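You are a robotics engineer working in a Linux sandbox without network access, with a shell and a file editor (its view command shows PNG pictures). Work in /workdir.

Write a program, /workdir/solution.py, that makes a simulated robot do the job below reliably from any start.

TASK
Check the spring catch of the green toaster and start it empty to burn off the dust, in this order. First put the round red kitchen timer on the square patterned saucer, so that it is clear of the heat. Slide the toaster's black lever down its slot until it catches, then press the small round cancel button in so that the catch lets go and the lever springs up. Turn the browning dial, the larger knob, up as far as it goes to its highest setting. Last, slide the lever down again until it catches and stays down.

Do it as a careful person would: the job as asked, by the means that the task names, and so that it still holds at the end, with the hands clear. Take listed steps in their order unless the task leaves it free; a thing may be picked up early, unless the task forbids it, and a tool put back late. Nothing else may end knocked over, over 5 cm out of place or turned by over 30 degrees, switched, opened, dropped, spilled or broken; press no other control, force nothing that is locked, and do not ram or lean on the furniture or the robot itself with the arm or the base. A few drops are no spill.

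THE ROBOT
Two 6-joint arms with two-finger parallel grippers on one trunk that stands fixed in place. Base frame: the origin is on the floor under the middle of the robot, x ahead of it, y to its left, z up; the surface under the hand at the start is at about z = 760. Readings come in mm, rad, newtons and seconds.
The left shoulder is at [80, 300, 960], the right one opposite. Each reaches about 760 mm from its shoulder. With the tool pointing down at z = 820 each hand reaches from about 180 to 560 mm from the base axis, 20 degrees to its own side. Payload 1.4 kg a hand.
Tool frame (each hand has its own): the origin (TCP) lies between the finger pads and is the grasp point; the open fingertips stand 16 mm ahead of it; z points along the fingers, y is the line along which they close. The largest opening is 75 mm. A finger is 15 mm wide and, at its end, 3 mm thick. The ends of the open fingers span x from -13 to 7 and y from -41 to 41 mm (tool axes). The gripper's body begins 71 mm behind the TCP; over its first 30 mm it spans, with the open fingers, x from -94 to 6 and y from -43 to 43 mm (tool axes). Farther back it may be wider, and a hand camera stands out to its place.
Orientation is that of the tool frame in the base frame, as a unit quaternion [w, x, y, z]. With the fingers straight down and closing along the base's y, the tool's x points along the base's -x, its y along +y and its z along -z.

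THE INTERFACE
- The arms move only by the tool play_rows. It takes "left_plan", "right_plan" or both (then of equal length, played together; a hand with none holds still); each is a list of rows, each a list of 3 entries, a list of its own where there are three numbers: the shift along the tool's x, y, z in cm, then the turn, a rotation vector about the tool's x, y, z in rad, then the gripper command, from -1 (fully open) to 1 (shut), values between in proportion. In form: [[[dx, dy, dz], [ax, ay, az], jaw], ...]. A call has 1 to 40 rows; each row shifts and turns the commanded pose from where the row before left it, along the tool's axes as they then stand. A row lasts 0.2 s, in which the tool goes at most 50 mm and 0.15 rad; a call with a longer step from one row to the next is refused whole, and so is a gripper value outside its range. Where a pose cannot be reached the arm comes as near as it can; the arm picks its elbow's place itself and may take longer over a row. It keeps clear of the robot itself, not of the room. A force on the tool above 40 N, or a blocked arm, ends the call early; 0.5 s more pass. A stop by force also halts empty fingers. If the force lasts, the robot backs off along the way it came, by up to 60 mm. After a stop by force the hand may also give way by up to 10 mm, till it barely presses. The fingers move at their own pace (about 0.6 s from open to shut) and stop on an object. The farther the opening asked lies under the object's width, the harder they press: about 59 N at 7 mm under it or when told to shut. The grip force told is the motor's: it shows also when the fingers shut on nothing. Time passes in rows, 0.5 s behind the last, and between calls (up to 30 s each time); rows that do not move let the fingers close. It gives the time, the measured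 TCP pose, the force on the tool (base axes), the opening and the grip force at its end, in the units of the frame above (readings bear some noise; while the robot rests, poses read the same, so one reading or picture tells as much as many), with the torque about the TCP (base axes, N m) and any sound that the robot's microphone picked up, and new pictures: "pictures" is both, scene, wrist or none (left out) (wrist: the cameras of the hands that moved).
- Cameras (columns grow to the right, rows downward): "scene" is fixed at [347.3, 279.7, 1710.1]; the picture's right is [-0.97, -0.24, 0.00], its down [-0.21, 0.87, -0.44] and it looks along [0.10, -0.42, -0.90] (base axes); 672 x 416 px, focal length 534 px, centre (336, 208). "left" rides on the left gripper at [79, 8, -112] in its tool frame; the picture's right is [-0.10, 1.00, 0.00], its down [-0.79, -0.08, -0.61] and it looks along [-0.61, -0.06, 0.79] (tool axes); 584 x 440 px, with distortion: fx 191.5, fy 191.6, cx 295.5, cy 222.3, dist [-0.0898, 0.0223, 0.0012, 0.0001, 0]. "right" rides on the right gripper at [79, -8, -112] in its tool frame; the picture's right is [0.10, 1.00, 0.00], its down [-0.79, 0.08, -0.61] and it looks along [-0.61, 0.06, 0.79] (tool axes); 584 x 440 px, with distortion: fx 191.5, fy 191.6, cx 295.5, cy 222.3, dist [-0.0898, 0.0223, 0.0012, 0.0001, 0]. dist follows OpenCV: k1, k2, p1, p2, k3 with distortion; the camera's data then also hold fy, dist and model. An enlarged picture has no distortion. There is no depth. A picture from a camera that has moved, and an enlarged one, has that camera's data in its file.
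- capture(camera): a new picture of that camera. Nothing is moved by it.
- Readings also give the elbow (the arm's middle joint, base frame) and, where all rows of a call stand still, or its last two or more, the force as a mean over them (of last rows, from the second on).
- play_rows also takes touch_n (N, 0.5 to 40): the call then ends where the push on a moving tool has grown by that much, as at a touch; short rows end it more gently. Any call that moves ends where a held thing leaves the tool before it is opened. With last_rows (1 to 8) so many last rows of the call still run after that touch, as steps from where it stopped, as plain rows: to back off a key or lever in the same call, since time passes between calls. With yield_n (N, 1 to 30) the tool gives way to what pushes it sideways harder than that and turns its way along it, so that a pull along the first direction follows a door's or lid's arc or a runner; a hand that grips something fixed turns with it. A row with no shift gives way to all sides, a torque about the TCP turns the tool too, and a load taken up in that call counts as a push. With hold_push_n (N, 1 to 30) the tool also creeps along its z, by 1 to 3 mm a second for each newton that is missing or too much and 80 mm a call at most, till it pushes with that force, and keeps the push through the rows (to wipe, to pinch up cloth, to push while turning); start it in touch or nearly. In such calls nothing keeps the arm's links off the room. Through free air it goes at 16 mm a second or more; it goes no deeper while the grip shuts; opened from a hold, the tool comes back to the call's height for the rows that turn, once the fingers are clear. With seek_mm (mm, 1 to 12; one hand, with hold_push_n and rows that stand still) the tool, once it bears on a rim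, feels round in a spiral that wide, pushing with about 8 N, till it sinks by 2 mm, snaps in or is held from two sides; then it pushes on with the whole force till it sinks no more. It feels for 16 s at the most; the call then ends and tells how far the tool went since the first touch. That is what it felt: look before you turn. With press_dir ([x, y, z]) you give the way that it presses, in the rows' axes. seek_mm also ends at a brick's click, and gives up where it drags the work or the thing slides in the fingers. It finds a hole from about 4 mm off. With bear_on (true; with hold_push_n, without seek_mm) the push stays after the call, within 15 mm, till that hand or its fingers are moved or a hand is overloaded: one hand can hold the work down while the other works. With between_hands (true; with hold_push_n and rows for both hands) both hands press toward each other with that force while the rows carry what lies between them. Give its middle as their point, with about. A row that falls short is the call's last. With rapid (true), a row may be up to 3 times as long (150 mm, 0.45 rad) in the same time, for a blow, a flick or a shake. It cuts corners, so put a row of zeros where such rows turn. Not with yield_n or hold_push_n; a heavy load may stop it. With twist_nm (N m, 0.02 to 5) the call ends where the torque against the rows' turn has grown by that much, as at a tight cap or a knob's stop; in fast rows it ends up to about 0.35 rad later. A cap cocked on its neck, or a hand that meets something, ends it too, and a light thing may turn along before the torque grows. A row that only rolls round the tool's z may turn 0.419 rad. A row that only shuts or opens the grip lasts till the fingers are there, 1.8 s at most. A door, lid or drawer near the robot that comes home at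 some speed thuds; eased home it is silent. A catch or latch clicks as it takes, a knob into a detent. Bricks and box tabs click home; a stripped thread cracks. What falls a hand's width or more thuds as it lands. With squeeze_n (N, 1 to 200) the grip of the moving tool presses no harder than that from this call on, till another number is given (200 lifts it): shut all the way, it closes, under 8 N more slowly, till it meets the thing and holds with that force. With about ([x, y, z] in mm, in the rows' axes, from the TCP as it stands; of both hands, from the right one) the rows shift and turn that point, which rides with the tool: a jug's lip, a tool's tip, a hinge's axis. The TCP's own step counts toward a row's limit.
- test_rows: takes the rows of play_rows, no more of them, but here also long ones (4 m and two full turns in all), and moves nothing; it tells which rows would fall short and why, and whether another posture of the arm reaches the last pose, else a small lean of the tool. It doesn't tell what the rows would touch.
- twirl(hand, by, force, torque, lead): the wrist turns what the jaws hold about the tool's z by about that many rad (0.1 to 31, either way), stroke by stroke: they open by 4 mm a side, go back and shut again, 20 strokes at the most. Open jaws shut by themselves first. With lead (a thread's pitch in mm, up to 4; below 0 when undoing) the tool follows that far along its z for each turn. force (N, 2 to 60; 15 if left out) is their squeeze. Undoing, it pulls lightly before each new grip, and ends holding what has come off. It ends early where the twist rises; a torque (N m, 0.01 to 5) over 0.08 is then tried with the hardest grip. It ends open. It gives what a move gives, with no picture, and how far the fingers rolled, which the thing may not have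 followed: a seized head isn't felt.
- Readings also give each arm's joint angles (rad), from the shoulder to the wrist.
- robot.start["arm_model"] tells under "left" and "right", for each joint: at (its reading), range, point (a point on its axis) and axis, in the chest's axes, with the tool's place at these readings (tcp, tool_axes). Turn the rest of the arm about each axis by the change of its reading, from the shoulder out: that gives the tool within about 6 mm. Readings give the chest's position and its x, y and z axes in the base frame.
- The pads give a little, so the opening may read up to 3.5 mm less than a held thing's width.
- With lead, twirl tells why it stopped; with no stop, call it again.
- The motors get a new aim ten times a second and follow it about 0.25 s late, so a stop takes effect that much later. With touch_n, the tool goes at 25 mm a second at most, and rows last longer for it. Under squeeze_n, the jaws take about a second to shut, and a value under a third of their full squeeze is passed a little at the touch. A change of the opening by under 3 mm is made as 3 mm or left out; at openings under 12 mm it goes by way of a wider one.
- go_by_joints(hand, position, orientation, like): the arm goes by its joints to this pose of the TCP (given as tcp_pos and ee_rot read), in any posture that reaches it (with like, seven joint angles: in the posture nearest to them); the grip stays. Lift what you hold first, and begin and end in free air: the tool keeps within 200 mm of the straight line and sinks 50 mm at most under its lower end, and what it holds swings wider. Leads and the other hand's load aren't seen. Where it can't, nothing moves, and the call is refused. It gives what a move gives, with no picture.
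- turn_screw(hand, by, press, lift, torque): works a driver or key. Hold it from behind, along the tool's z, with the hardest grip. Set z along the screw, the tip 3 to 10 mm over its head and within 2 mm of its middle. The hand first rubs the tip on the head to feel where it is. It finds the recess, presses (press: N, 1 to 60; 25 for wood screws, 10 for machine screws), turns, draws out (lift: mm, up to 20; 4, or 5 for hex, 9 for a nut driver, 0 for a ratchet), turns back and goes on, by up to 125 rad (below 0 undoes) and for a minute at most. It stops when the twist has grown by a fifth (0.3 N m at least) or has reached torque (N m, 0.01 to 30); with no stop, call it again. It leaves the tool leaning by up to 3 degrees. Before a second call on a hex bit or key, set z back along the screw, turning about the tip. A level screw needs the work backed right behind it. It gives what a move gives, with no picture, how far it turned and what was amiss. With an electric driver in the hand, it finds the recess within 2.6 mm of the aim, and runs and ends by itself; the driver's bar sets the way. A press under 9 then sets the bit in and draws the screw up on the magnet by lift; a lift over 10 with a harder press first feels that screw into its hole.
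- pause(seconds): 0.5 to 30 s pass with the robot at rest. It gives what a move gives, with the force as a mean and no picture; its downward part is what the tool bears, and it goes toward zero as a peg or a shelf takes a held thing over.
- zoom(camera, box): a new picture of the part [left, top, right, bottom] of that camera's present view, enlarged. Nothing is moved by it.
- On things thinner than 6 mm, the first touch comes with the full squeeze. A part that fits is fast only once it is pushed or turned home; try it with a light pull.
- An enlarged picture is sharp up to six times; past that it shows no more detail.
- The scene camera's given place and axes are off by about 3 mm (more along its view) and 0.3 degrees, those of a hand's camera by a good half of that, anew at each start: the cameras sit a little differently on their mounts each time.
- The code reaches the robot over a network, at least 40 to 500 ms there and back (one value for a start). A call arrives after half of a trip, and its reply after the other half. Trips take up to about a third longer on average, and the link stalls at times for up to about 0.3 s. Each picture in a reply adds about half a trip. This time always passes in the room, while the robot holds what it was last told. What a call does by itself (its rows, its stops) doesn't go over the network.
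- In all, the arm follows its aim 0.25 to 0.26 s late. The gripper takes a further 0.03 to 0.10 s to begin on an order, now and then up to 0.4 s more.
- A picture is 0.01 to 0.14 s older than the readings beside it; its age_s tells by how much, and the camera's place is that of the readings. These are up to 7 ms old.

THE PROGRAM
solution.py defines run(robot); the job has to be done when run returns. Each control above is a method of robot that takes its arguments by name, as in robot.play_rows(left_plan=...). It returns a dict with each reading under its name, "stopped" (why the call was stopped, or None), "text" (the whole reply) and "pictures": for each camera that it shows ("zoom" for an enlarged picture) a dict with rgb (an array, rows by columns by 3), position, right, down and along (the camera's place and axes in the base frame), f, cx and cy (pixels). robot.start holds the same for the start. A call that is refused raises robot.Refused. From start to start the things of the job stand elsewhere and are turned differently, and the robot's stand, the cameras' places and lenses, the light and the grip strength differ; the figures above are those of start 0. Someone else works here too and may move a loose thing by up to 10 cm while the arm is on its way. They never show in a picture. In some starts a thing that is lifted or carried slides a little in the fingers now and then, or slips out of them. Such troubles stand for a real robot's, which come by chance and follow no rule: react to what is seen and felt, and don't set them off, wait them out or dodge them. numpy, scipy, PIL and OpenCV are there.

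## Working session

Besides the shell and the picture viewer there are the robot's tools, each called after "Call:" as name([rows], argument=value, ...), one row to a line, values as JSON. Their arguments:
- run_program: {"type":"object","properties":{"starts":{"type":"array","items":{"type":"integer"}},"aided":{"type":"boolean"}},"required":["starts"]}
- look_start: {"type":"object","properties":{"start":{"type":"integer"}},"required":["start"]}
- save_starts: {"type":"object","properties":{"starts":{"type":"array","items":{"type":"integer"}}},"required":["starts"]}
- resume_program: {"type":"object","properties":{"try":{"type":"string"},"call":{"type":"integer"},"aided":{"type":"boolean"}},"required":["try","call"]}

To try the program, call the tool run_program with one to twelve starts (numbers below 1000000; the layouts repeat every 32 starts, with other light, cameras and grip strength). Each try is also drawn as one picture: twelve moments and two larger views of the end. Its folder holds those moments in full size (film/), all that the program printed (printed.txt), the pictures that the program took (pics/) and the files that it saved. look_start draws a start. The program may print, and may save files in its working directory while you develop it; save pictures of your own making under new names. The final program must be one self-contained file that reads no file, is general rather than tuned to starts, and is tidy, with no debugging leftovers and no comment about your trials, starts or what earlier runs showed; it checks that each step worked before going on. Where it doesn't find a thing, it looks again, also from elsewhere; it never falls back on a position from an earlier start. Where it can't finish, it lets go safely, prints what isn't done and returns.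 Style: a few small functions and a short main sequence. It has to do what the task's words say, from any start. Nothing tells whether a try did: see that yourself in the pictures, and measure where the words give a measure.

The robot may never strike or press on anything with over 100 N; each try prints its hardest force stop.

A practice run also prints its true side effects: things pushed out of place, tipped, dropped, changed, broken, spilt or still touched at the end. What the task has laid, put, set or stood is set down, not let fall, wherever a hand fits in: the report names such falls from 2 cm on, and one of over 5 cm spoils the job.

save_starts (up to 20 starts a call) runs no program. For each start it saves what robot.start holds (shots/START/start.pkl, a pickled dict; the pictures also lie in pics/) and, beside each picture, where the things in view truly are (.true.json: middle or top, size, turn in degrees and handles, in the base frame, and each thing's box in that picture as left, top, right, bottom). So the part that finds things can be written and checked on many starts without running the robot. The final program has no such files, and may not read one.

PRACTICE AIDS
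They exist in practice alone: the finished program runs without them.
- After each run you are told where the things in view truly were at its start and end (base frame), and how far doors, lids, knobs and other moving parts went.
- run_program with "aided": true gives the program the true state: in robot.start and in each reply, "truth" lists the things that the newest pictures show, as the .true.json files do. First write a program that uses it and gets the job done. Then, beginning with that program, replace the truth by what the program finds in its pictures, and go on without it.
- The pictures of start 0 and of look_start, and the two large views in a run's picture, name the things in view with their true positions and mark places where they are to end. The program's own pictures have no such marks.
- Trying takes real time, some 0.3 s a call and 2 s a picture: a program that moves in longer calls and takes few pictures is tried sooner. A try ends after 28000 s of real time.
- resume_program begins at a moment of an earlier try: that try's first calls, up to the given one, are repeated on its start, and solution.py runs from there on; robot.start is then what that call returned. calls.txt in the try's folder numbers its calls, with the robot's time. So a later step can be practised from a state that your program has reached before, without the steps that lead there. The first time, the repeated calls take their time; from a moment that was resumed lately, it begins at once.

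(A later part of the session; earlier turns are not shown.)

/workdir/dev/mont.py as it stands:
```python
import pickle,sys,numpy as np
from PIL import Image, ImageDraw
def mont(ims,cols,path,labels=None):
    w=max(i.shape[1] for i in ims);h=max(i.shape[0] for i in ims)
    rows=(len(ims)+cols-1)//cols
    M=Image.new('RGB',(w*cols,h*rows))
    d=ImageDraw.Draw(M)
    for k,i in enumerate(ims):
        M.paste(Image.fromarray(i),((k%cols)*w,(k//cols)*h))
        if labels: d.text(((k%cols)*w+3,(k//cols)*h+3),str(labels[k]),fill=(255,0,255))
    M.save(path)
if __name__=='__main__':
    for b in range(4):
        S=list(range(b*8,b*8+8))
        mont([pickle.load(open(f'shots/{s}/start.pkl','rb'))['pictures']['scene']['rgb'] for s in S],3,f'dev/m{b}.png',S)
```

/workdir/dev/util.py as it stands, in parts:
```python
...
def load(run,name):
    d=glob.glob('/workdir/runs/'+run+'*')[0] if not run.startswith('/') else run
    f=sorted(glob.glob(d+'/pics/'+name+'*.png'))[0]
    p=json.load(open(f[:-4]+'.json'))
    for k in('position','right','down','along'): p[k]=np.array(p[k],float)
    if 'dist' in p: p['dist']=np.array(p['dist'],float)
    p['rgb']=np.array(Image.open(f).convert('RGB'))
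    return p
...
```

Call:
run_program(starts=[0,3,7,8,11,14,16,24], aided=true)

```text
start 0: the program ran to its end; ended at 24 s after 26 calls; force stops 0; side effects: none; picture: runs/005_start0/film.png
truly, at the start (base frame, mm): kitchen timer middle [593.0, -130.0, 967.0], turned 91.0 degrees; square patterned saucer middle [533.0, 71.0, 768.0], turned -129.0 degrees; toaster lever middle [661.0, -130.0, 886.0], slid to -0.0 (shut 0.0, open 76.0); toaster cancel button middle [555.0, -100.0, 798.0], slid to -0.0 (shut 0.0, open 2.0); toaster browning dial middle [552.0, -160.0, 798.0], turned to 100.0 degrees (shut 0.0, open 250.0); red napkin middle [470.0, 300.0, 760.0], its own corners [[580.0, 190.0, 760.0], [580.0, 410.0, 760.0], [360.0, 410.0, 760.0], [360.0, 190.0, 760.0]], 100% lying open; dial middle [592.0, -131.0, 997.0], turned to 0.0 degrees (shut 0.0, open 355.0); green napkin middle [471.0, -601.0, 762.0], its own corners [[524.0, -655.0, 760.0], [525.0, -654.0, 761.0], [524.0, -653.0, 761.0], [521.0, -655.0, 762.0]], 26% lying open; toaster middle [692.0, -130.0, 855.0], turned -90.0 degrees; pot of thyme middle [770.0, 290.0, 896.0], turned 77.0 degrees; water jug middle [708.0, -573.0, 840.0], turned -70.0 degrees
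truly, at the end (base frame, mm): kitchen timer middle [593.0, -130.0, 967.0], turned 91.0 degrees; square patterned saucer middle [533.0, 71.0, 768.0], turned -129.0 degrees; toaster lever middle [661.0, -130.0, 886.0], slid to -0.0 (shut 0.0, open 76.0); toaster cancel button middle [555.0, -100.0, 798.0], slid to -0.0 (shut 0.0, open 2.0); toaster browning dial middle [552.0, -160.0, 798.0], turned to 100.0 degrees (shut 0.0, open 250.0); red napkin middle [470.0, 300.0, 760.0], its own corners [[580.0, 190.0, 760.0], [580.0, 410.0, 760.0], [360.0, 410.0, 760.0], [360.0, 190.0, 760.0]], 100% lying open; dial middle [592.0, -131.0, 997.0], turned to 0.0 degrees (shut 0.0, open 355.0); toaster middle [692.0, -130.0, 855.0], turned -90.0 degrees; pot of thyme middle [770.0, 290.0, 896.0], turned 77.0 degrees; green napkin middle [471.0, -601.0, 762.0], its own corners [[524.0, -655.0, 760.0], [525.0, -654.0, 761.0], [524.0, -653.0, 761.0], [521.0, -655.0, 762.0]], 26% lying open; tumbler middle [840.0, 130.0, 806.0], turned -38.0 degrees; water jug middle [708.0, -573.0, 840.0], turned -70.0 degrees
truly, parts that move: toaster lever slides from 0 (shut) to 76 (open) mm: -0 at the start, -0 to -0 on the way, -0 at the end; toaster cancel button slides from 0 (shut) to 2 (open) mm: -0 at the start, -0 to -0 on the way, -0 at the end; toaster browning dial turns from 0 (shut) to 250 (open) degrees: 100 at the start, 100 to 100 on the way, 100 at the end; dial turns from 0 (shut) to 355 (open) degrees: 0 at the start, 0 to 0 on the way, 0 at the end
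2.5 right  pos [ 457.8 -130.8  910.2] err [ 0.8 -0.8  0.2] [0.1 0.5 0. ] F [2.2 1.5 1.9] gap 75.0 None []
4.2 right  pos [ 510.  -101.3  833.5] err [-2.  -1.3  1.5] [ 0.3 -0.2 -0.1] F [-6.  -5.7  2.7] gap 75.0 None []
5.5 right  pos [ 513.4 -157.   825.9] err [ 1.4  3.  -6.1] [-0.6  0.5  0.1] F [ 5.   2.6 -3.1] gap 75.0 None []
7.1 right  pos [ 514.2 -159.4  815. ] err [ 2.2  0.6 10. ] [-0.3 -1.   0.4] F [0.  0.5 1.6] gap 75.0 None []
8.7 right  pos [ 453.2 -163.5  848.7] err [ -3.8  -3.5 -11.3] [ 0.7  1.3 -0.6] F [ 1.5 -0.6 -3.5] gap 75.0 None []
10.5 right  pos [ 497.3 -129.   965.4] err [0.3 1.  0.4] [-0.3 -0.1  0.3] F [-3.2 -2.3 -3.6] gap 75.0 None []
11.7 right  pos [ 487.6 -160.3 1011.2] err [-0.6  3.1 -0.8] [-0.  -0.1 -0.2] F [ 0.2  1.4 -2.4] gap 75.0 None []
13.0 right  pos [ 525.4 -151.6  993.5] err [-5.7 -1.8  6.5] [ 0.1 -0.3 -0.3] F [-5.7 -0.3 -1.1] gap 75.0 None []
15.5 right  pos [ 409.  -300.2  950.6] err [ 9.  -0.2  0.6] [-0.2 -0.5  0.2] F [-1.   1.3 -1.4] gap 75.0 None []
19.3 left  pos [ 505.   -57.4 1011.5] err [-2.4  3.5 -0.5] [-0.   0.8  0.1] F [-5.   4.8 -0.9] gap 75.0 None []
20.5 left  pos [543.5 -90.  989.7] err [ 1.1 -0.8  2.7] [-0.2 -0.5 -0. ] F [-5.7  4.9 -0.9] gap 75.0 None []
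22.8 left  pos [493.3  87.6 996.2] err [ 5.3 -5.2 -1.8] [ 0.1 -0.6 -0. ] F [ 5.7 -3.1  1.1] gap 75.0 None []
24.3 left  pos [493.3  90.4 883.2] err [-3.7  2.   5.2] [-0.  -0.  -0.1] F [-1.2  0.4  1.6] gap 75.0 None []

start 3: the program ran to its end; ended at 26 s after 26 calls; force stops 0; side effects: none; picture: runs/005_start3/film.png
truly, at the start (base frame, mm): kitchen timer middle [593.0, -80.0, 967.0], turned 91.0 degrees; square patterned saucer middle [620.0, 141.0, 768.0], turned -8.0 degrees; toaster lever middle [661.0, -80.0, 886.0], slid to -0.0 (shut 0.0, open 76.0); toaster cancel button middle [555.0, -50.0, 798.0], slid to -0.0 (shut 0.0, open 2.0); toaster browning dial middle [552.0, -110.0, 798.0], turned to 100.0 degrees (shut 0.0, open 250.0); red napkin middle [470.0, 350.0, 760.0], its own corners [[580.0, 240.0, 760.0], [580.0, 460.0, 760.0], [360.0, 460.0, 760.0], [360.0, 240.0, 760.0]], 100% lying open; green napkin middle [471.0, -551.0, 762.0], its own corners [[524.0, -605.0, 760.0], [525.0, -604.0, 761.0], [524.0, -603.0, 761.0], [521.0, -605.0, 762.0]], 26% lying open; dial middle [592.0, -81.0, 997.0], turned to 0.0 degrees (shut 0.0, open 355.0); toaster middle [692.0, -80.0, 855.0], turned -90.0 degrees; water jug middle [708.0, -523.0, 840.0], turned -70.0 degrees; pot of thyme middle [770.0, 340.0, 896.0], turned 77.0 degrees; table fork middle [481.0, -700.0, 761.0], turned 0.0 degrees
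truly, at the end (base frame, mm): kitchen timer middle [593.0, -80.0, 967.0], turned 91.0 degrees; square patterned saucer middle [620.0, 141.0, 768.0], turned -8.0 degrees; toaster lever middle [661.0, -80.0, 886.0], slid to -0.0 (shut 0.0, open 76.0); toaster cancel button middle [555.0, -50.0, 798.0], slid to -0.0 (shut 0.0, open 2.0); toaster browning dial middle [552.0, -110.0, 798.0], turned to 100.0 degrees (shut 0.0, open 250.0); dial middle [592.0, -81.0, 997.0], turned to 0.0 degrees (shut 0.0, open 355.0); toaster middle [692.0, -80.0, 855.0], turned -90.0 degrees; red napkin middle [470.0, 350.0, 760.0], its own corners [[580.0, 240.0, 760.0], [580.0, 460.0, 760.0], [360.0, 460.0, 760.0], [360.0, 240.0, 760.0]], 100% lying open; pot of thyme middle [770.0, 340.0, 896.0], turned 77.0 degrees; tumbler middle [840.0, 180.0, 806.0], turned -38.0 degrees; green napkin middle [471.0, -551.0, 762.0], its own corners [[524.0, -605.0, 760.0], [525.0, -604.0, 761.0], [524.0, -603.0, 761.0], [521.0, -605.0, 762.0]], 26% lying open; water jug middle [708.0, -523.0, 840.0], turned -70.0 degrees; table spoon middle [1022.0, 200.0, 765.0], turned -180.0 degrees; table fork middle [481.0, -700.0, 761.0], turned 0.0 degrees
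truly, parts that move: toaster lever slides from 0 (shut) to 76 (open) mm: -0 at the start, -0 to -0 on the way, -0 at the end; toaster cancel button slides from 0 (shut) to 2 (open) mm: -0 at the start, -0 to -0 on the way, -0 at the end; toaster browning dial turns from 0 (shut) to 250 (open) degrees: 100 at the start, 100 to 100 on the way, 100 at the end; dial turns from 0 (shut) to 355 (open) degrees: 0 at the start, 0 to 0 on the way, 0 at the end
3.1 right  pos [457.3 -81.6 913.8] err [ 0.3 -1.6  3.8] [ 0.2 -0.2  0.2] F [-2.8 -3.9  1.2] gap 75.0 None []
4.8 right  pos [508.3 -51.1 828.4] err [-3.7 -1.1 -3.6] [ 0.3  0.6 -0.1] F [-5.  -4.2  2.1] gap 75.0 None []
6.3 right  pos [ 512.7 -106.9  827.7] err [ 0.7  3.1 -4.3] [-0.7  0.4 -0.2] F [ 4.4  4.7 -3.2] gap 75.0 None []
8.0 right  pos [ 515.6 -108.9  814.2] err [3.6 1.1 9.2] [-0.3 -1.3  0.4] F [-1.   0.   2.8] gap 75.0 None []
9.8 right  pos [ 454.6 -114.2  849.4] err [ -2.4  -4.2 -10.6] [ 0.4  1.1 -0.2] F [ 0. -1. -4.] gap 75.0 None []
11.6 right  pos [498.6 -79.3 969.1] err [1.6 0.7 4.1] [ 0.4 -0.3 -0. ] F [3.9 0.7 0.9] gap 75.0 None []
13.1 right  pos [ 490.2 -118.3 1010. ] err [-1.1  3.7 -2. ] [-0.3 -0.  -0.2] F [ 1.9  2.7 -3.2] gap 75.0 None []
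14.4 right  pos [ 528.2 -105.8  990.7] err [-4.7 -1.   3.7] [-0.2  0.1  0.1] F [-2.8 -1.4  0. ] gap 75.0 None []
17.2 right  pos [ 407.1 -301.1  951.1] err [ 7.1 -1.1  1.1] [ 0.3 -0.5 -0. ] F [1.6 0.8 0.7] gap 75.0 None []
20.8 left  pos [ 499.8  -11.6 1011.4] err [-3.6  4.5 -0.6] [-0.   0.9  0. ] F [-4.6  3.5  0. ] gap 75.0 None []
22.1 left  pos [541.4 -44.8 988.2] err [ 1.3 -2.5  1.2] [-0.1 -0.2  0.3] F [-5.6  5.2  0. ] gap 75.0 None []
24.6 left  pos [577.1 150.1 994.4] err [ 5.2 -4.6 -3.6] [ 0.3 -0.3 -0.6] F [ 1.1 -0.7 -1.4] gap 75.0 None []
26.2 left  pos [582.1 150.8 890.6] err [ 0.6 -1.1 12.6] [-0.1 -1.1  0.1] F [-0.2 -0.2  3.8] gap 75.0 None []

start 7: the program ran to its end; ended at 28 s after 26 calls; force stops 0; side effects: none; picture: runs/005_start7/film.png
truly, at the start (base frame, mm): kitchen timer middle [643.0, -130.0, 967.0], turned 91.0 degrees; square patterned saucer middle [702.0, 54.0, 768.0], turned 98.0 degrees; toaster lever middle [711.0, -130.0, 886.0], slid to -0.0 (shut 0.0, open 76.0); toaster cancel button middle [605.0, -100.0, 798.0], slid to -0.0 (shut 0.0, open 2.0); toaster browning dial middle [602.0, -160.0, 798.0], turned to 100.0 degrees (shut 0.0, open 250.0); red napkin middle [520.0, 300.0, 760.0], its own corners [[630.0, 190.0, 760.0], [630.0, 410.0, 760.0], [410.0, 410.0, 760.0], [410.0, 190.0, 760.0]], 100% lying open; dial middle [642.0, -131.0, 997.0], turned to 0.0 degrees (shut 0.0, open 355.0); green napkin middle [521.0, -601.0, 762.0], its own corners [[574.0, -655.0, 760.0], [575.0, -654.0, 761.0], [574.0, -653.0, 761.0], [571.0, -655.0, 762.0]], 26% lying open; toaster middle [742.0, -130.0, 855.0], turned -90.0 degrees; pot of thyme middle [820.0, 290.0, 896.0], turned 77.0 degrees; water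 jug middle [758.0, -573.0, 840.0], turned -70.0 degrees
truly, at the end (base frame, mm): kitchen timer middle [643.0, -130.0, 967.0], turned 91.0 degrees; square patterned saucer middle [702.0, 54.0, 768.0], turned 98.0 degrees; toaster lever middle [711.0, -130.0, 886.0], slid to -0.0 (shut 0.0, open 76.0); toaster cancel button middle [605.0, -100.0, 798.0], slid to -0.0 (shut 0.0, open 2.0); toaster browning dial middle [602.0, -160.0, 798.0], turned to 100.0 degrees (shut 0.0, open 250.0); toaster middle [742.0, -130.0, 855.0], turned -90.0 degrees; dial middle [642.0, -131.0, 997.0], turned to 0.0 degrees (shut 0.0, open 355.0); tumbler middle [890.0, 130.0, 806.0], turned -38.0 degrees; pot of thyme middle [820.0, 290.0, 896.0], turned 77.0 degrees; red napkin middle [520.0, 300.0, 760.0], its own corners [[630.0, 190.0, 760.0], [630.0, 410.0, 760.0], [410.0, 410.0, 760.0], [410.0, 190.0, 760.0]], 100% lying open; green napkin middle [521.0, -601.0, 762.0], its own corners [[574.0, -655.0, 760.0], [575.0, -654.0, 761.0], [574.0, -653.0, 761.0], [571.0, -655.0, 762.0]], 26% lying open; table spoon middle [1072.0, 150.0, 765.0], turned -180.0 degrees; earthenware plate middle [1060.0, 0.0, 770.0], turned -123.0 degrees; water jug middle [758.0, -573.0, 840.0], turned -70.0 degrees
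truly, parts that move: toaster lever slides from 0 (shut) to 76 (open) mm: -0 at the start, -0 to -0 on the way, -0 at the end; toaster cancel button slides from 0 (shut) to 2 (open) mm: -0 at the start, -0 to -0 on the way, -0 at the end; toaster browning dial turns from 0 (shut) to 250 (open) degrees: 100 at the start, 100 to 100 on the way, 100 at the end; dial turns from 0 (shut) to 355 (open) degrees: 0 at the start, 0 to 0 on the way, 0 at the end
3.0 right  pos [ 508.5 -128.9  916.1] err [1.5 1.1 6.1] [ 0.4 -0.4  0. ] F [-1.1 -0.3  2.5] gap 75.0 None []
4.9 right  pos [ 557.5 -103.8  825.5] err [-4.5 -3.8 -6.5] [-0.2  0.7  0.2] F [-4.6 -3.1  2. ] gap 75.0 None []
6.4 right  pos [ 563.6 -156.3  826.5] err [ 1.6  3.7 -5.5] [-0.6  0.4 -0.2] F [ 6.4  2.7 -2.2] gap 75.0 None []
8.2 right  pos [ 564.2 -160.   815.3] err [ 2.2  0.  10.3] [-0.2 -1.   0.1] F [1.2 0.2 3.8] gap 75.0 None []
10.1 right  pos [ 505.3 -162.5  850.1] err [-1.7 -2.5 -9.9] [ 0.9  1.  -0. ] F [ 1.3 -0.6 -3.2] gap 75.0 None []
12.1 right  pos [ 545.4 -129.3  964.1] err [-1.6  0.7 -0.9] [-0.5 -0.2  0.2] F [-4.  -1.9 -2.5] gap 75.0 None []
13.5 right  pos [ 536.8 -159.1 1009.4] err [-0.6  1.7 -2.6] [-0.3  0.4 -0.4] F [-3.1 -0.1 -2.7] gap 75.0 None []
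15.0 right  pos [ 578.4 -148.3  995.2] err [-2.2 -0.1  8.2] [ 0.3 -0.5  0. ] F [-5.9 -0.6 -2.2] gap 75.0 None []
17.8 right  pos [ 406.4 -299.3  950.4] err [6.4 0.7 0.4] [ 0.1 -0.6  0. ] F [5.3 0.1 1.1] gap 75.0 None []
21.9 left  pos [ 551.4  -62.  1011.9] err [-3.1  2.7 -0.1] [0.  0.9 0.4] F [-5.1  4.7 -0.5] gap 75.0 None []
23.4 left  pos [593.4 -92.7 992.5] err [ 2.7 -1.3  5.5] [-0.6 -1.1  0. ] F [-6.7  6.  -1.6] gap 75.0 None []
25.8 left  pos [657.3  68.1 990.6] err [ 2.  -3.8 -7.4] [ 0.7  0.4 -0.5] F [-11.3   3.9  -3.8] gap 75.0 None []
27.5 left  pos [665.1  66.6 892.1] err [ 0.5 -1.7 14.1] [-0.2 -0.7 -0.2] F [ 0.3 -0.7  2. ] gap 75.0 None []

start 8: the program ran to its end; ended at 26 s after 26 calls; force stops 0; side effects: none; picture: runs/005_start8/film.png
truly, at the start (base frame, mm): kitchen timer middle [643.0, -130.0, 967.0], turned 91.0 degrees; square patterned saucer middle [602.0, 110.0, 768.0], turned -165.0 degrees; toaster lever middle [711.0, -130.0, 886.0], slid to -0.0 (shut 0.0, open 76.0); toaster cancel button middle [605.0, -100.0, 798.0], slid to -0.0 (shut 0.0, open 2.0); toaster browning dial middle [602.0, -160.0, 798.0], turned to 100.0 degrees (shut 0.0, open 250.0); red napkin middle [520.0, 300.0, 760.0], its own corners [[630.0, 190.0, 760.0], [630.0, 410.0, 760.0], [410.0, 410.0, 760.0], [410.0, 190.0, 760.0]], 100% lying open; dial middle [642.0, -131.0, 997.0], turned to 0.0 degrees (shut 0.0, open 355.0); green napkin middle [521.0, -601.0, 762.0], its own corners [[574.0, -655.0, 760.0], [575.0, -654.0, 761.0], [574.0, -653.0, 761.0], [571.0, -655.0, 762.0]], 26% lying open; toaster middle [742.0, -130.0, 855.0], turned -90.0 degrees; pot of thyme middle [820.0, 290.0, 896.0], turned 77.0 degrees; water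 jug middle [758.0, -573.0, 840.0], turned -70.0 degrees
truly, at the end (base frame, mm): kitchen timer middle [643.0, -130.0, 967.0], turned 91.0 degrees; square patterned saucer middle [602.0, 110.0, 768.0], turned -165.0 degrees; toaster lever middle [711.0, -130.0, 886.0], slid to -0.0 (shut 0.0, open 76.0); toaster cancel button middle [605.0, -100.0, 798.0], slid to -0.0 (shut 0.0, open 2.0); toaster browning dial middle [602.0, -160.0, 798.0], turned to 100.0 degrees (shut 0.0, open 250.0); red napkin middle [520.0, 300.0, 760.0], its own corners [[630.0, 190.0, 760.0], [630.0, 410.0, 760.0], [410.0, 410.0, 760.0], [410.0, 190.0, 760.0]], 100% lying open; dial middle [642.0, -131.0, 997.0], turned to 0.0 degrees (shut 0.0, open 355.0); pot of thyme middle [820.0, 290.0, 896.0], turned 77.0 degrees; toaster middle [742.0, -130.0, 855.0], turned -90.0 degrees; tumbler middle [890.0, 130.0, 806.0], turned -38.0 degrees; green napkin middle [521.0, -601.0, 762.0], its own corners [[574.0, -655.0, 760.0], [575.0, -654.0, 761.0], [574.0, -653.0, 761.0], [571.0, -655.0, 762.0]], 26% lying open
truly, parts that move: toaster lever slides from 0 (shut) to 76 (open) mm: -0 at the start, -0 to -0 on the way, -0 at the end; toaster cancel button slides from 0 (shut) to 2 (open) mm: -0 at the start, -0 to -0 on the way, -0 at the end; toaster browning dial turns from 0 (shut) to 250 (open) degrees: 100 at the start, 100 to 100 on the way, 100 at the end; dial turns from 0 (shut) to 355 (open) degrees: 0 at the start, 0 to 0 on the way, 0 at the end
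3.0 right  pos [ 509.5 -130.6  916.3] err [ 2.5 -0.6  6.3] [ 0.6 -0.6  0. ] F [ 0.9 -0.1  2.5] gap 75.0 None []
4.7 right  pos [ 556.9 -101.6  826.8] err [-5.1 -1.6 -5.2] [-0.3  1.3 -0.2] F [-7.8 -3.8  2. ] gap 75.0 None []
6.0 right  pos [ 564.4 -156.   825.7] err [ 2.4  4.  -6.3] [-0.7  0.  -0.2] F [ 3.6  2.7 -2.2] gap 75.0 None []
7.7 right  pos [ 563.1 -161.6  815.5] err [ 1.1 -1.6 10.5] [ 0.2 -1.1  0.4] F [0.8 0.  2.7] gap 75.0 None []
9.4 right  pos [ 501.8 -162.7  846.8] err [ -5.2  -2.7 -13.2] [ 0.1  1.5 -0.2] F [-1.2 -0.8 -3.4] gap 75.0 None []
11.2 right  pos [ 550.1 -129.7  970.4] err [3.1 0.3 5.4] [ 0.  -0.7  0.2] F [-3.2 -2.3 -1.7] gap 75.0 None []
12.5 right  pos [ 539.9 -158.3 1012. ] err [2.5 2.5 0. ] [-0.2 -0.3 -0.3] F [ 0.2  1.3 -2.1] gap 75.0 None []
13.7 right  pos [ 573.7 -149.   990.2] err [-6.9 -0.8  3.2] [ 0.3 -0.1  0.2] F [-10.9  -0.8  -1.4] gap 75.0 None []
16.4 right  pos [ 407.5 -298.5  950.7] err [7.5 1.5 0.7] [-0.1 -0.6  0.2] F [ 4.   1.  -0.3] gap 75.0 None []
20.4 left  pos [ 550.1  -60.6 1012.8] err [-4.4  4.1  0.8] [0.2 0.9 0.2] F [-5.8  4.1 -1.8] gap 75.0 None []
21.7 left  pos [596.8 -94.5 992.4] err [ 6.1 -3.1  5.4] [-0.5 -1.1  0. ] F [-10.9   7.5  -2.6] gap 75.0 None []
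24.4 left  pos [557.  121.9 991.3] err [ 2.2 -4.6 -6.7] [ 0.7  0.3 -0.1] F [ 5.7 -3.1  1.8] gap 75.0 None []
26.0 left  pos [564.3 123.7 888.1] err [ 0.   0.5 10.1] [-0.2 -0.6 -0.1] F [-3.2  0.9  1.8] gap 75.0 None []

start 11: the program ran to its end; ended at 25 s after 26 calls; force stops 0; side effects: none; picture: runs/005_start11/film.png
truly, at the start (base frame, mm): kitchen timer middle [593.0, -80.0, 967.0], turned 91.0 degrees; square patterned saucer middle [651.0, 148.0, 768.0], turned -10.0 degrees; toaster lever middle [661.0, -80.0, 886.0], slid to -0.0 (shut 0.0, open 76.0); toaster cancel button middle [555.0, -50.0, 798.0], slid to -0.0 (shut 0.0, open 2.0); toaster browning dial middle [552.0, -110.0, 798.0], turned to 100.0 degrees (shut 0.0, open 250.0); red napkin middle [470.0, 350.0, 760.0], its own corners [[580.0, 240.0, 760.0], [580.0, 460.0, 760.0], [360.0, 460.0, 760.0], [360.0, 240.0, 760.0]], 100% lying open; green napkin middle [471.0, -551.0, 762.0], its own corners [[524.0, -605.0, 760.0], [525.0, -604.0, 761.0], [524.0, -603.0, 761.0], [521.0, -605.0, 762.0]], 26% lying open; dial middle [592.0, -81.0, 997.0], turned to 0.0 degrees (shut 0.0, open 355.0); toaster middle [692.0, -80.0, 855.0], turned -90.0 degrees; pot of thyme middle [770.0, 340.0, 896.0], turned 77.0 degrees; water jug middle [708.0, -523.0, 840.0], turned -70.0 degrees; table fork middle [481.0, -700.0, 761.0], turned 0.0 degrees
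truly, at the end (base frame, mm): kitchen timer middle [593.0, -80.0, 967.0], turned 91.0 degrees; square patterned saucer middle [651.0, 148.0, 768.0], turned -10.0 degrees; toaster lever middle [661.0, -80.0, 886.0], slid to -0.0 (shut 0.0, open 76.0); toaster cancel button middle [555.0, -50.0, 798.0], slid to -0.0 (shut 0.0, open 2.0); toaster browning dial middle [552.0, -110.0, 798.0], turned to 100.0 degrees (shut 0.0, open 250.0); tumbler middle [840.0, 180.0, 806.0], turned -38.0 degrees; pot of thyme middle [770.0, 340.0, 896.0], turned 77.0 degrees; toaster middle [692.0, -80.0, 855.0], turned -90.0 degrees; red napkin middle [470.0, 350.0, 760.0], its own corners [[580.0, 240.0, 760.0], [580.0, 460.0, 760.0], [360.0, 460.0, 760.0], [360.0, 240.0, 760.0]], 100% lying open; dial middle [592.0, -81.0, 997.0], turned to 0.0 degrees (shut 0.0, open 355.0); green napkin middle [471.0, -551.0, 762.0], its own corners [[524.0, -605.0, 760.0], [525.0, -604.0, 761.0], [524.0, -603.0, 761.0], [521.0, -605.0, 762.0]], 26% lying open; water jug middle [708.0, -523.0, 840.0], turned -70.0 degrees; table spoon middle [1022.0, 200.0, 765.0], turned -180.0 degrees; earthenware plate middle [1010.0, 50.0, 770.0], turned -123.0 degrees
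truly, parts that move: toaster lever slides from 0 (shut) to 76 (open) mm: -0 at the start, -0 to -0 on the way, -0 at the end; toaster cancel button slides from 0 (shut) to 2 (open) mm: -0 at the start, -0 to -0 on the way, -0 at the end; toaster browning dial turns from 0 (shut) to 250 (open) degrees: 100 at the start, 100 to 100 on the way, 100 at the end; dial turns from 0 (shut) to 355 (open) degrees: 0 at the start, 0 to 0 on the way, 0 at the end
2.8 right  pos [456.  -80.  915.3] err [-1.   0.   5.3] [0.3 0.1 0.1] F [-3.3 -3.2  1.8] gap 75.0 None []
4.5 right  pos [509.3 -50.5 827.2] err [-2.7 -0.5 -4.8] [-0.2  0.1  0. ] F [-4.2 -3.8  1.4] gap 75.0 None []
5.7 right  pos [ 515.4 -107.8  825.2] err [ 3.4  2.2 -6.8] [-0.6  0.8 -0.3] F [ 3.8  2.8 -2.2] gap 75.0 None []
7.4 right  pos [ 514.  -111.   815.1] err [ 2.  -1.  10.1] [ 0.1 -1.   0.1] F [0.7 0.8 2.2] gap 75.0 None []
9.0 right  pos [ 453.3 -113.5  851.2] err [-3.7 -3.5 -8.8] [0.7 0.7 0.1] F [ 2.  -0.6 -3.1] gap 75.0 None []
10.8 right  pos [498.7 -78.6 970.8] err [1.7 1.4 5.8] [ 0.2 -0.7  0.1] F [-2.5 -2.9 -1.9] gap 75.0 None []
12.5 right  pos [ 493.5 -120.2 1010.4] err [ 2.2  1.8 -1.6] [-0.7 -0.1 -0.4] F [ 0.   0.7 -3. ] gap 75.0 None []
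13.5 right  pos [ 524.  -106.4  986.5] err [-8.9 -1.6 -0.5] [-0.4  0.8  0.1] F [-4.3 -0.8 -0.4] gap 75.0 None []
16.2 right  pos [ 410.  -296.4  949.9] err [10.   3.6 -0.1] [ 0.4 -1.3  0.3] F [3.6 1.1 1.6] gap 75.0 None []
19.7 left  pos [ 501.6  -12.3 1010.9] err [-1.8  3.8 -1.1] [0.  0.8 0.4] F [-4.2  4.7 -2.1] gap 75.0 None []
21.0 left  pos [541.1 -43.8 990.2] err [ 1.  -1.5  3.2] [-0.2 -0.5 -0.2] F [-7.9  6.2 -0.8] gap 75.0 None []
23.4 left  pos [602.2 156.5 989.4] err [-0.4 -4.  -8.6] [ 0.4  0.2 -0.5] F [ 0.4  0.7 -1.6] gap 75.0 None []
25.0 left  pos [615.9 155.6 894.2] err [ 3.6 -2.4 16.2] [-0.4 -1.6  0.1] F [-1.  -0.3  1.8] gap 75.0 None []

start 14: the program ran to its end; ended at 32 s after 26 calls; force stops 0; side effects: none; picture: runs/005_start14/film.png
truly, at the start (base frame, mm): kitchen timer middle [643.0, -80.0, 967.0], turned 91.0 degrees; square patterned saucer middle [718.0, 112.0, 768.0], turned 63.0 degrees; toaster lever middle [711.0, -80.0, 886.0], slid to -0.0 (shut 0.0, open 76.0); toaster cancel button middle [605.0, -50.0, 798.0], slid to -0.0 (shut 0.0, open 2.0); toaster browning dial middle [602.0, -110.0, 798.0], turned to 100.0 degrees (shut 0.0, open 250.0); red napkin middle [520.0, 350.0, 760.0], its own corners [[630.0, 240.0, 760.0], [630.0, 460.0, 760.0], [410.0, 460.0, 760.0], [410.0, 240.0, 760.0]], 100% lying open; green napkin middle [521.0, -551.0, 762.0], its own corners [[574.0, -605.0, 760.0], [575.0, -604.0, 761.0], [574.0, -603.0, 761.0], [571.0, -605.0, 762.0]], 26% lying open; dial middle [642.0, -81.0, 997.0], turned to 0.0 degrees (shut 0.0, open 355.0); toaster middle [742.0, -80.0, 855.0], turned -90.0 degrees; water jug middle [758.0, -523.0, 840.0], turned -70.0 degrees; pot of thyme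 middle [820.0, 340.0, 896.0], turned 77.0 degrees; table fork middle [531.0, -700.0, 761.0], turned 0.0 degrees
truly, at the end (base frame, mm): kitchen timer middle [643.0, -80.0, 967.0], turned 91.0 degrees; square patterned saucer middle [718.0, 112.0, 768.0], turned 63.0 degrees; toaster lever middle [711.0, -80.0, 886.0], slid to -0.0 (shut 0.0, open 76.0); toaster cancel button middle [605.0, -50.0, 798.0], slid to -0.0 (shut 0.0, open 2.0); toaster browning dial middle [602.0, -110.0, 798.0], turned to 100.0 degrees (shut 0.0, open 250.0); toaster middle [742.0, -80.0, 855.0], turned -90.0 degrees; tumbler middle [890.0, 180.0, 806.0], turned -38.0 degrees; dial middle [642.0, -81.0, 997.0], turned to 0.0 degrees (shut 0.0, open 355.0); pot of thyme middle [820.0, 340.0, 896.0], turned 77.0 degrees; red napkin middle [520.0, 350.0, 760.0], its own corners [[630.0, 240.0, 760.0], [630.0, 460.0, 760.0], [410.0, 460.0, 760.0], [410.0, 240.0, 760.0]], 100% lying open; green napkin middle [521.0, -551.0, 762.0], its own corners [[574.0, -605.0, 760.0], [575.0, -604.0, 761.0], [574.0, -603.0, 761.0], [571.0, -605.0, 762.0]], 26% lying open; table spoon middle [1072.0, 200.0, 765.0], turned -180.0 degrees; earthenware plate middle [1060.0, 50.0, 770.0], turned -123.0 degrees; water jug middle [758.0, -523.0, 840.0], turned -70.0 degrees
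truly, parts that move: toaster lever slides from 0 (shut) to 76 (open) mm: -0 at the start, -0 to -0 on the way, -0 at the end; toaster cancel button slides from 0 (shut) to 2 (open) mm: -0 at the start, -0 to -0 on the way, -0 at the end; toaster browning dial turns from 0 (shut) to 250 (open) degrees: 100 at the start, 100 to 100 on the way, 100 at the end; dial turns from 0 (shut) to 355 (open) degrees: 0 at the start, 0 to 0 on the way, 0 at the end
3.8 right  pos [503.2 -80.9 909.6] err [-3.8 -0.9 -0.4] [-0.1  0.7  0.3] F [-5.2 -4.5  0.5] gap 75.0 None []
5.8 right  pos [563.1 -49.2 833.9] err [1.1 0.8 1.9] [ 0.6 -0.  -0.2] F [-5.2 -3.9  1.5] gap 75.0 None []
7.7 right  pos [ 564.3 -109.2  825.9] err [ 2.3  0.8 -6.1] [-0.6  0.  -0.2] F [ 6.2  3.5 -2.7] gap 75.0 None []
9.8 right  pos [ 566.1 -109.1  815.7] err [ 4.1  0.9 10.7] [-0.2 -1.1 -0.1] F [1.1 0.5 2.8] gap 75.0 None []
11.9 right  pos [ 502.3 -113.5  848.2] err [ -4.7  -3.5 -11.8] [0.5 1.4 0.3] F [ 2.5 -1.1 -4.6] gap 75.0 None []
13.8 right  pos [547.6 -79.8 973.7] err [0.6 0.2 8.7] [ 0.1 -0.9 -0.1] F [-7.3 -5.1 -2.2] gap 75.0 None []
15.8 right  pos [ 542.9 -116.2 1006.9] err [ 2.8  2.6 -5.1] [-0.2  0.3 -0.4] F [ 2.5  0.5 -0.8] gap 75.0 None []
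17.5 right  pos [ 577.  -103.3  993.7] err [-5.2 -0.4  6.7] [-0.  -0.1  0.1] F [2.5 2.3 0.9] gap 75.0 None []
20.8 right  pos [ 408.  -299.4  948.4] err [ 8.   0.6 -1.6] [ 0.1 -1.   0. ] F [3.4 0.8 0.3] gap 75.0 None []
24.7 left  pos [ 547.1  -17.3 1011.9] err [-3.7  2.6 -0.1] [0.  0.6 0.5] F [-7.3  4.8 -2.2] gap 75.0 None []
26.6 left  pos [591.1 -43.9 991.6] err [2.6 0.6 4.6] [-0.5 -0.7 -0. ] F [ 0.  -0.9 -0.2] gap 75.0 None []
29.3 left  pos [ 670.2  119.9 1001.5] err [ 0.3 -5.8  3.5] [ 0.1 -0.5 -0.7] F [-1.   0.2  0.5] gap 75.0 None []
31.1 left  pos [681.3 122.5 881.4] err [ 1.8 -0.5  3.4] [ 0.2  0.  -0.2] F [ 0.1 -0.8  2.3] gap 75.0 None []

start 16: the program ran to its end; ended at 28 s after 26 calls; force stops 0; side effects: none; picture: runs/005_start16/film.png
truly, at the start (base frame, mm): kitchen timer middle [643.0, -80.0, 967.0], turned 91.0 degrees; square patterned saucer middle [762.0, 161.0, 768.0], turned 2.0 degrees; toaster lever middle [711.0, -80.0, 886.0], slid to -0.0 (shut 0.0, open 76.0); toaster cancel button middle [605.0, -50.0, 798.0], slid to -0.0 (shut 0.0, open 2.0); toaster browning dial middle [602.0, -110.0, 798.0], turned to 100.0 degrees (shut 0.0, open 250.0); red napkin middle [520.0, 350.0, 760.0], its own corners [[630.0, 240.0, 760.0], [630.0, 460.0, 760.0], [410.0, 460.0, 760.0], [410.0, 240.0, 760.0]], 100% lying open; green napkin middle [521.0, -551.0, 762.0], its own corners [[574.0, -605.0, 760.0], [575.0, -604.0, 761.0], [574.0, -603.0, 761.0], [571.0, -605.0, 762.0]], 26% lying open; dial middle [642.0, -81.0, 997.0], turned to 0.0 degrees (shut 0.0, open 355.0); toaster middle [742.0, -80.0, 855.0], turned -90.0 degrees; water jug middle [758.0, -523.0, 840.0], turned -70.0 degrees; pot of thyme middle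 [820.0, 340.0, 896.0], turned 77.0 degrees; table fork middle [531.0, -700.0, 761.0], turned 0.0 degrees
truly, at the end (base frame, mm): kitchen timer middle [643.0, -80.0, 967.0], turned 91.0 degrees; square patterned saucer middle [762.0, 161.0, 768.0], turned 2.0 degrees; toaster lever middle [711.0, -80.0, 886.0], slid to -0.0 (shut 0.0, open 76.0); toaster cancel button middle [605.0, -50.0, 798.0], slid to -0.0 (shut 0.0, open 2.0); toaster browning dial middle [602.0, -110.0, 798.0], turned to 100.0 degrees (shut 0.0, open 250.0); tumbler middle [890.0, 180.0, 806.0], turned -38.0 degrees; pot of thyme middle [820.0, 340.0, 896.0], turned 77.0 degrees; toaster middle [742.0, -80.0, 855.0], turned -90.0 degrees; red napkin middle [520.0, 350.0, 760.0], its own corners [[630.0, 240.0, 760.0], [630.0, 460.0, 760.0], [410.0, 460.0, 760.0], [410.0, 240.0, 760.0]], 100% lying open; dial middle [642.0, -81.0, 997.0], turned to 0.0 degrees (shut 0.0, open 355.0); green napkin middle [521.0, -551.0, 762.0], its own corners [[574.0, -605.0, 760.0], [575.0, -604.0, 761.0], [574.0, -603.0, 761.0], [571.0, -605.0, 762.0]], 26% lying open; table spoon middle [1072.0, 200.0, 765.0], turned -180.0 degrees; earthenware plate middle [1060.0, 50.0, 770.0], turned -123.0 degrees; water jug middle [758.0, -523.0, 840.0], turned -70.0 degrees; table fork middle [1069.0, -100.0, 761.0], turned -180.0 degrees
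truly, parts that move: toaster lever slides from 0 (shut) to 76 (open) mm: -0 at the start, -0 to -0 on the way, -0 at the end; toaster cancel button slides from 0 (shut) to 2 (open) mm: -0 at the start, -0 to -0 on the way, -0 at the end; toaster browning dial turns from 0 (shut) to 250 (open) degrees: 100 at the start, 100 to 100 on the way, 100 at the end; dial turns from 0 (shut) to 355 (open) degrees: 0 at the start, 0 to 0 on the way, 0 at the end
3.1 right  pos [504.8 -81.4 912.4] err [-2.2 -1.4  2.4] [0.1 0.3 0.3] F [ 0.8 -1.   1.8] gap 75.0 None []
5.0 right  pos [564.1 -50.1 832.1] err [ 2.1 -0.1  0.1] [ 0.3  0.3 -0.3] F [-5.  -3.6  1.8] gap 75.0 None []
6.4 right  pos [ 559.9 -108.9  826.4] err [-2.1  1.1 -5.6] [-0.8  0.1 -0.4] F [ 6.   3.9 -3.6] gap 75.0 None []
8.2 right  pos [ 565.4 -108.6  813.4] err [3.4 1.4 8.4] [ 0.1 -1.2  0.4] F [0.1 0.7 3.8] gap 75.0 None []
10.1 right  pos [ 505.  -115.2  848.6] err [ -2.   -5.2 -11.4] [ 0.2  1.3 -0.3] F [-0.1 -1.3 -4.1] gap 75.0 None []
11.9 right  pos [549.2 -76.4 975.2] err [ 2.2  3.6 10.2] [ 0.6 -1.1  0.3] F [-4.2 -2.1 -1.7] gap 75.0 None []
13.4 right  pos [ 540.8 -117.3 1006.4] err [ 0.7  1.5 -5.6] [-0.3  0.3 -0.3] F [-1.9  0.4 -1.3] gap 75.0 None []
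14.6 right  pos [ 576.6 -103.3  990. ] err [-5.6 -0.4  3. ] [-0.4  0.7 -0.2] F [-8.1 -3.  -1.8] gap 75.0 None []
17.6 right  pos [ 408.7 -303.7  948.9] err [ 8.7 -3.7 -1.1] [ 0.1 -1.6  0.1] F [4.3 1.5 1.8] gap 75.0 None []
21.4 left  pos [ 546.8  -15.7 1011.9] err [-4.   4.2 -0.1] [0.  0.6 0.3] F [-4.7  3.4 -0.8] gap 75.0 None []
22.9 left  pos [590.6 -45.5 994.7] err [ 2.1 -1.   7.7] [-0.7 -0.8 -0.1] F [-9.1  6.2 -1.1] gap 75.0 None []
25.7 left  pos [714.3 165.  994.8] err [ 1.3 -5.7 -3.2] [ 0.7 -0.3 -0.7] F [-15.1   2.8  -4.8] gap 75.0 None []
27.3 left  pos [724.5 168.9 885.6] err [1.7 0.1 7.6] [ 0.1 -0.5  0.3] F [ 0.4 -0.4  3. ] gap 75.0 None []

start 24: the program ran to its end; ended at 27 s after 26 calls; force stops 0; side effects: none; picture: runs/005_start24/film.png
truly, at the start (base frame, mm): kitchen timer middle [593.0, -130.0, 967.0], turned 91.0 degrees; square patterned saucer middle [504.0, 80.0, 768.0], turned -34.0 degrees; toaster lever middle [661.0, -130.0, 886.0], slid to -0.0 (shut 0.0, open 76.0); toaster cancel button middle [555.0, -100.0, 798.0], slid to -0.0 (shut 0.0, open 2.0); toaster browning dial middle [552.0, -160.0, 798.0], turned to 100.0 degrees (shut 0.0, open 250.0); red napkin middle [470.0, 300.0, 760.0], its own corners [[580.0, 190.0, 760.0], [580.0, 410.0, 760.0], [360.0, 410.0, 760.0], [360.0, 190.0, 760.0]], 100% lying open; dial middle [592.0, -131.0, 997.0], turned to 0.0 degrees (shut 0.0, open 355.0); green napkin middle [471.0, -601.0, 762.0], its own corners [[524.0, -655.0, 760.0], [525.0, -654.0, 761.0], [524.0, -653.0, 761.0], [521.0, -655.0, 762.0]], 26% lying open; toaster middle [692.0, -130.0, 855.0], turned -90.0 degrees; pot of thyme middle [770.0, 290.0, 896.0], turned 77.0 degrees; water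 jug middle [708.0, -573.0, 840.0], turned -70.0 degrees
truly, at the end (base frame, mm): kitchen timer middle [593.0, -130.0, 967.0], turned 91.0 degrees; square patterned saucer middle [504.0, 80.0, 768.0], turned -34.0 degrees; toaster lever middle [661.0, -130.0, 886.0], slid to -0.0 (shut 0.0, open 76.0); toaster cancel button middle [555.0, -100.0, 798.0], slid to -0.0 (shut 0.0, open 2.0); toaster browning dial middle [552.0, -160.0, 798.0], turned to 100.0 degrees (shut 0.0, open 250.0); red napkin middle [470.0, 300.0, 760.0], its own corners [[580.0, 190.0, 760.0], [580.0, 410.0, 760.0], [360.0, 410.0, 760.0], [360.0, 190.0, 760.0]], 100% lying open; dial middle [592.0, -131.0, 997.0], turned to 0.0 degrees (shut 0.0, open 355.0); toaster middle [692.0, -130.0, 855.0], turned -90.0 degrees; green napkin middle [471.0, -601.0, 762.0], its own corners [[524.0, -655.0, 760.0], [525.0, -654.0, 761.0], [524.0, -653.0, 761.0], [521.0, -655.0, 762.0]], 26% lying open; pot of thyme middle [770.0, 290.0, 896.0], turned 77.0 degrees; tumbler middle [840.0, 130.0, 806.0], turned -38.0 degrees; water jug middle [708.0, -573.0, 840.0], turned -70.0 degrees
truly, parts that move: toaster lever slides from 0 (shut) to 76 (open) mm: -0 at the start, -0 to -0 on the way, -0 at the end; toaster cancel button slides from 0 (shut) to 2 (open) mm: -0 at the start, -0 to -0 on the way, -0 at the end; toaster browning dial turns from 0 (shut) to 250 (open) degrees: 100 at the start, 100 to 100 on the way, 100 at the end; dial turns from 0 (shut) to 355 (open) degrees: 0 at the start, 0 to 0 on the way, 0 at the end
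2.8 right  pos [ 457.3 -129.9  911.1] err [0.3 0.1 1.1] [-0.2  0.1  0.2] F [4.1 0.4 1.9] gap 75.1 None []
4.5 right  pos [ 509.9 -101.4  831.5] err [-2.1 -1.4 -0.5] [ 0.6  0.2 -0.5] F [-2.4 -2.2  2.3] gap 75.1 None []
6.0 right  pos [ 513.5 -157.4  827. ] err [ 1.5  2.6 -5. ] [-0.5  0.3  0.2] F [ 4.3  3.5 -3.3] gap 75.1 None []
8.0 right  pos [ 514.8 -159.1  814.5] err [2.8 0.9 9.5] [-0.3 -1.   0.3] F [-1.3 -1.   4.1] gap 75.1 None []
9.8 right  pos [ 453.5 -164.6  849.7] err [ -3.5  -4.6 -10.3] [ 0.5  1.3 -0.5] F [ 2.8 -0.2 -3.3] gap 75.1 None []
11.6 right  pos [ 495.9 -128.8  964.5] err [-1.1  1.2 -0.5] [-0.3 -0.2  0.5] F [-1.3 -0.3 -3.3] gap 75.1 None []
13.0 right  pos [ 487.3 -160.  1009.3] err [-0.9  3.4 -2.7] [-0.1  0.5 -0.5] F [-4.  -0.8 -4.8] gap 75.1 None []
14.5 right  pos [ 528.5 -151.5  996. ] err [-2.6 -1.7  9. ] [ 0.3 -0.6  0.1] F [-5.2 -0.7 -1.7] gap 75.1 None []
17.1 right  pos [ 408.5 -298.4  951. ] err [8.5 1.6 1. ] [-0.2 -0.9  0.3] F [ 2.9  1.1 -1.1] gap 75.1 None []
20.9 left  pos [ 505.   -57.8 1011.5] err [-2.4  3.1 -0.5] [-0.2  0.6  0.2] F [-3.9  5.2 -2.4] gap 75.1 None []
22.3 left  pos [544.3 -89.9 992. ] err [ 1.9 -0.7  5. ] [-0.3 -0.8  0.1] F [-6.6  6.4 -2. ] gap 75.1 None []
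24.9 left  pos [463.8  96.6 995.3] err [ 4.6 -5.6 -2.7] [ 0.4 -0.  -0.2] F [ 4.7 -2.8  0. ] gap 75.1 None []
26.6 left  pos [465.9 100.4 883.8] err [-2.3  2.6  5.8] [-0.1 -0.3 -0.2] F [-0.1 -1.1  3.2] gap 75.1 None []
```

```bash
cd /workdir; cat > dev/t3.py <<'E'
import sys,pickle; sys.path.insert(0,'dev')
from util import *
from mont import mont
d=pickle.load(open('runs/005_start7/log.pkl','rb'))
L=[p for p in d['log'] if p['tag']!='tips']
mont([cv2.resize(p['rgb'] if 'scene' in p['tag'] else p['rgb'][::-1,::-1],None,fx=.8,fy=.8,interpolation=cv2.INTER_AREA) for p in L],4,'dev/a.png',[p['tag'] for p in L])
for p in L: print(p['tag'],p['rgb'].shape,p['f'],p['cx'],p['cy'])
E
python3 dev/t3.py
```

```text
scene_timer (416, 672, 3) 2529.1 725.4 433.7
scene_saucer (416, 672, 3) 2031.9 711.1 -199.1
survey (443, 584, 3) 345.1 292.9 297.0
button (443, 584, 3) 544.0 293.6 304.2
dial (443, 584, 3) 544.0 293.6 304.2
dial30 (443, 584, 3) 544.0 293.6 304.2
lever (443, 584, 3) 345.1 292.9 297.0
timer_far (443, 584, 3) 345.1 292.9 297.0
timer_near (443, 584, 3) 345.1 292.9 297.0
timer_far (443, 584, 3) 345.1 292.9 297.0
timer_near (443, 584, 3) 345.1 292.9 297.0
saucer (443, 584, 3) 353.4 292.9 370.4
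```

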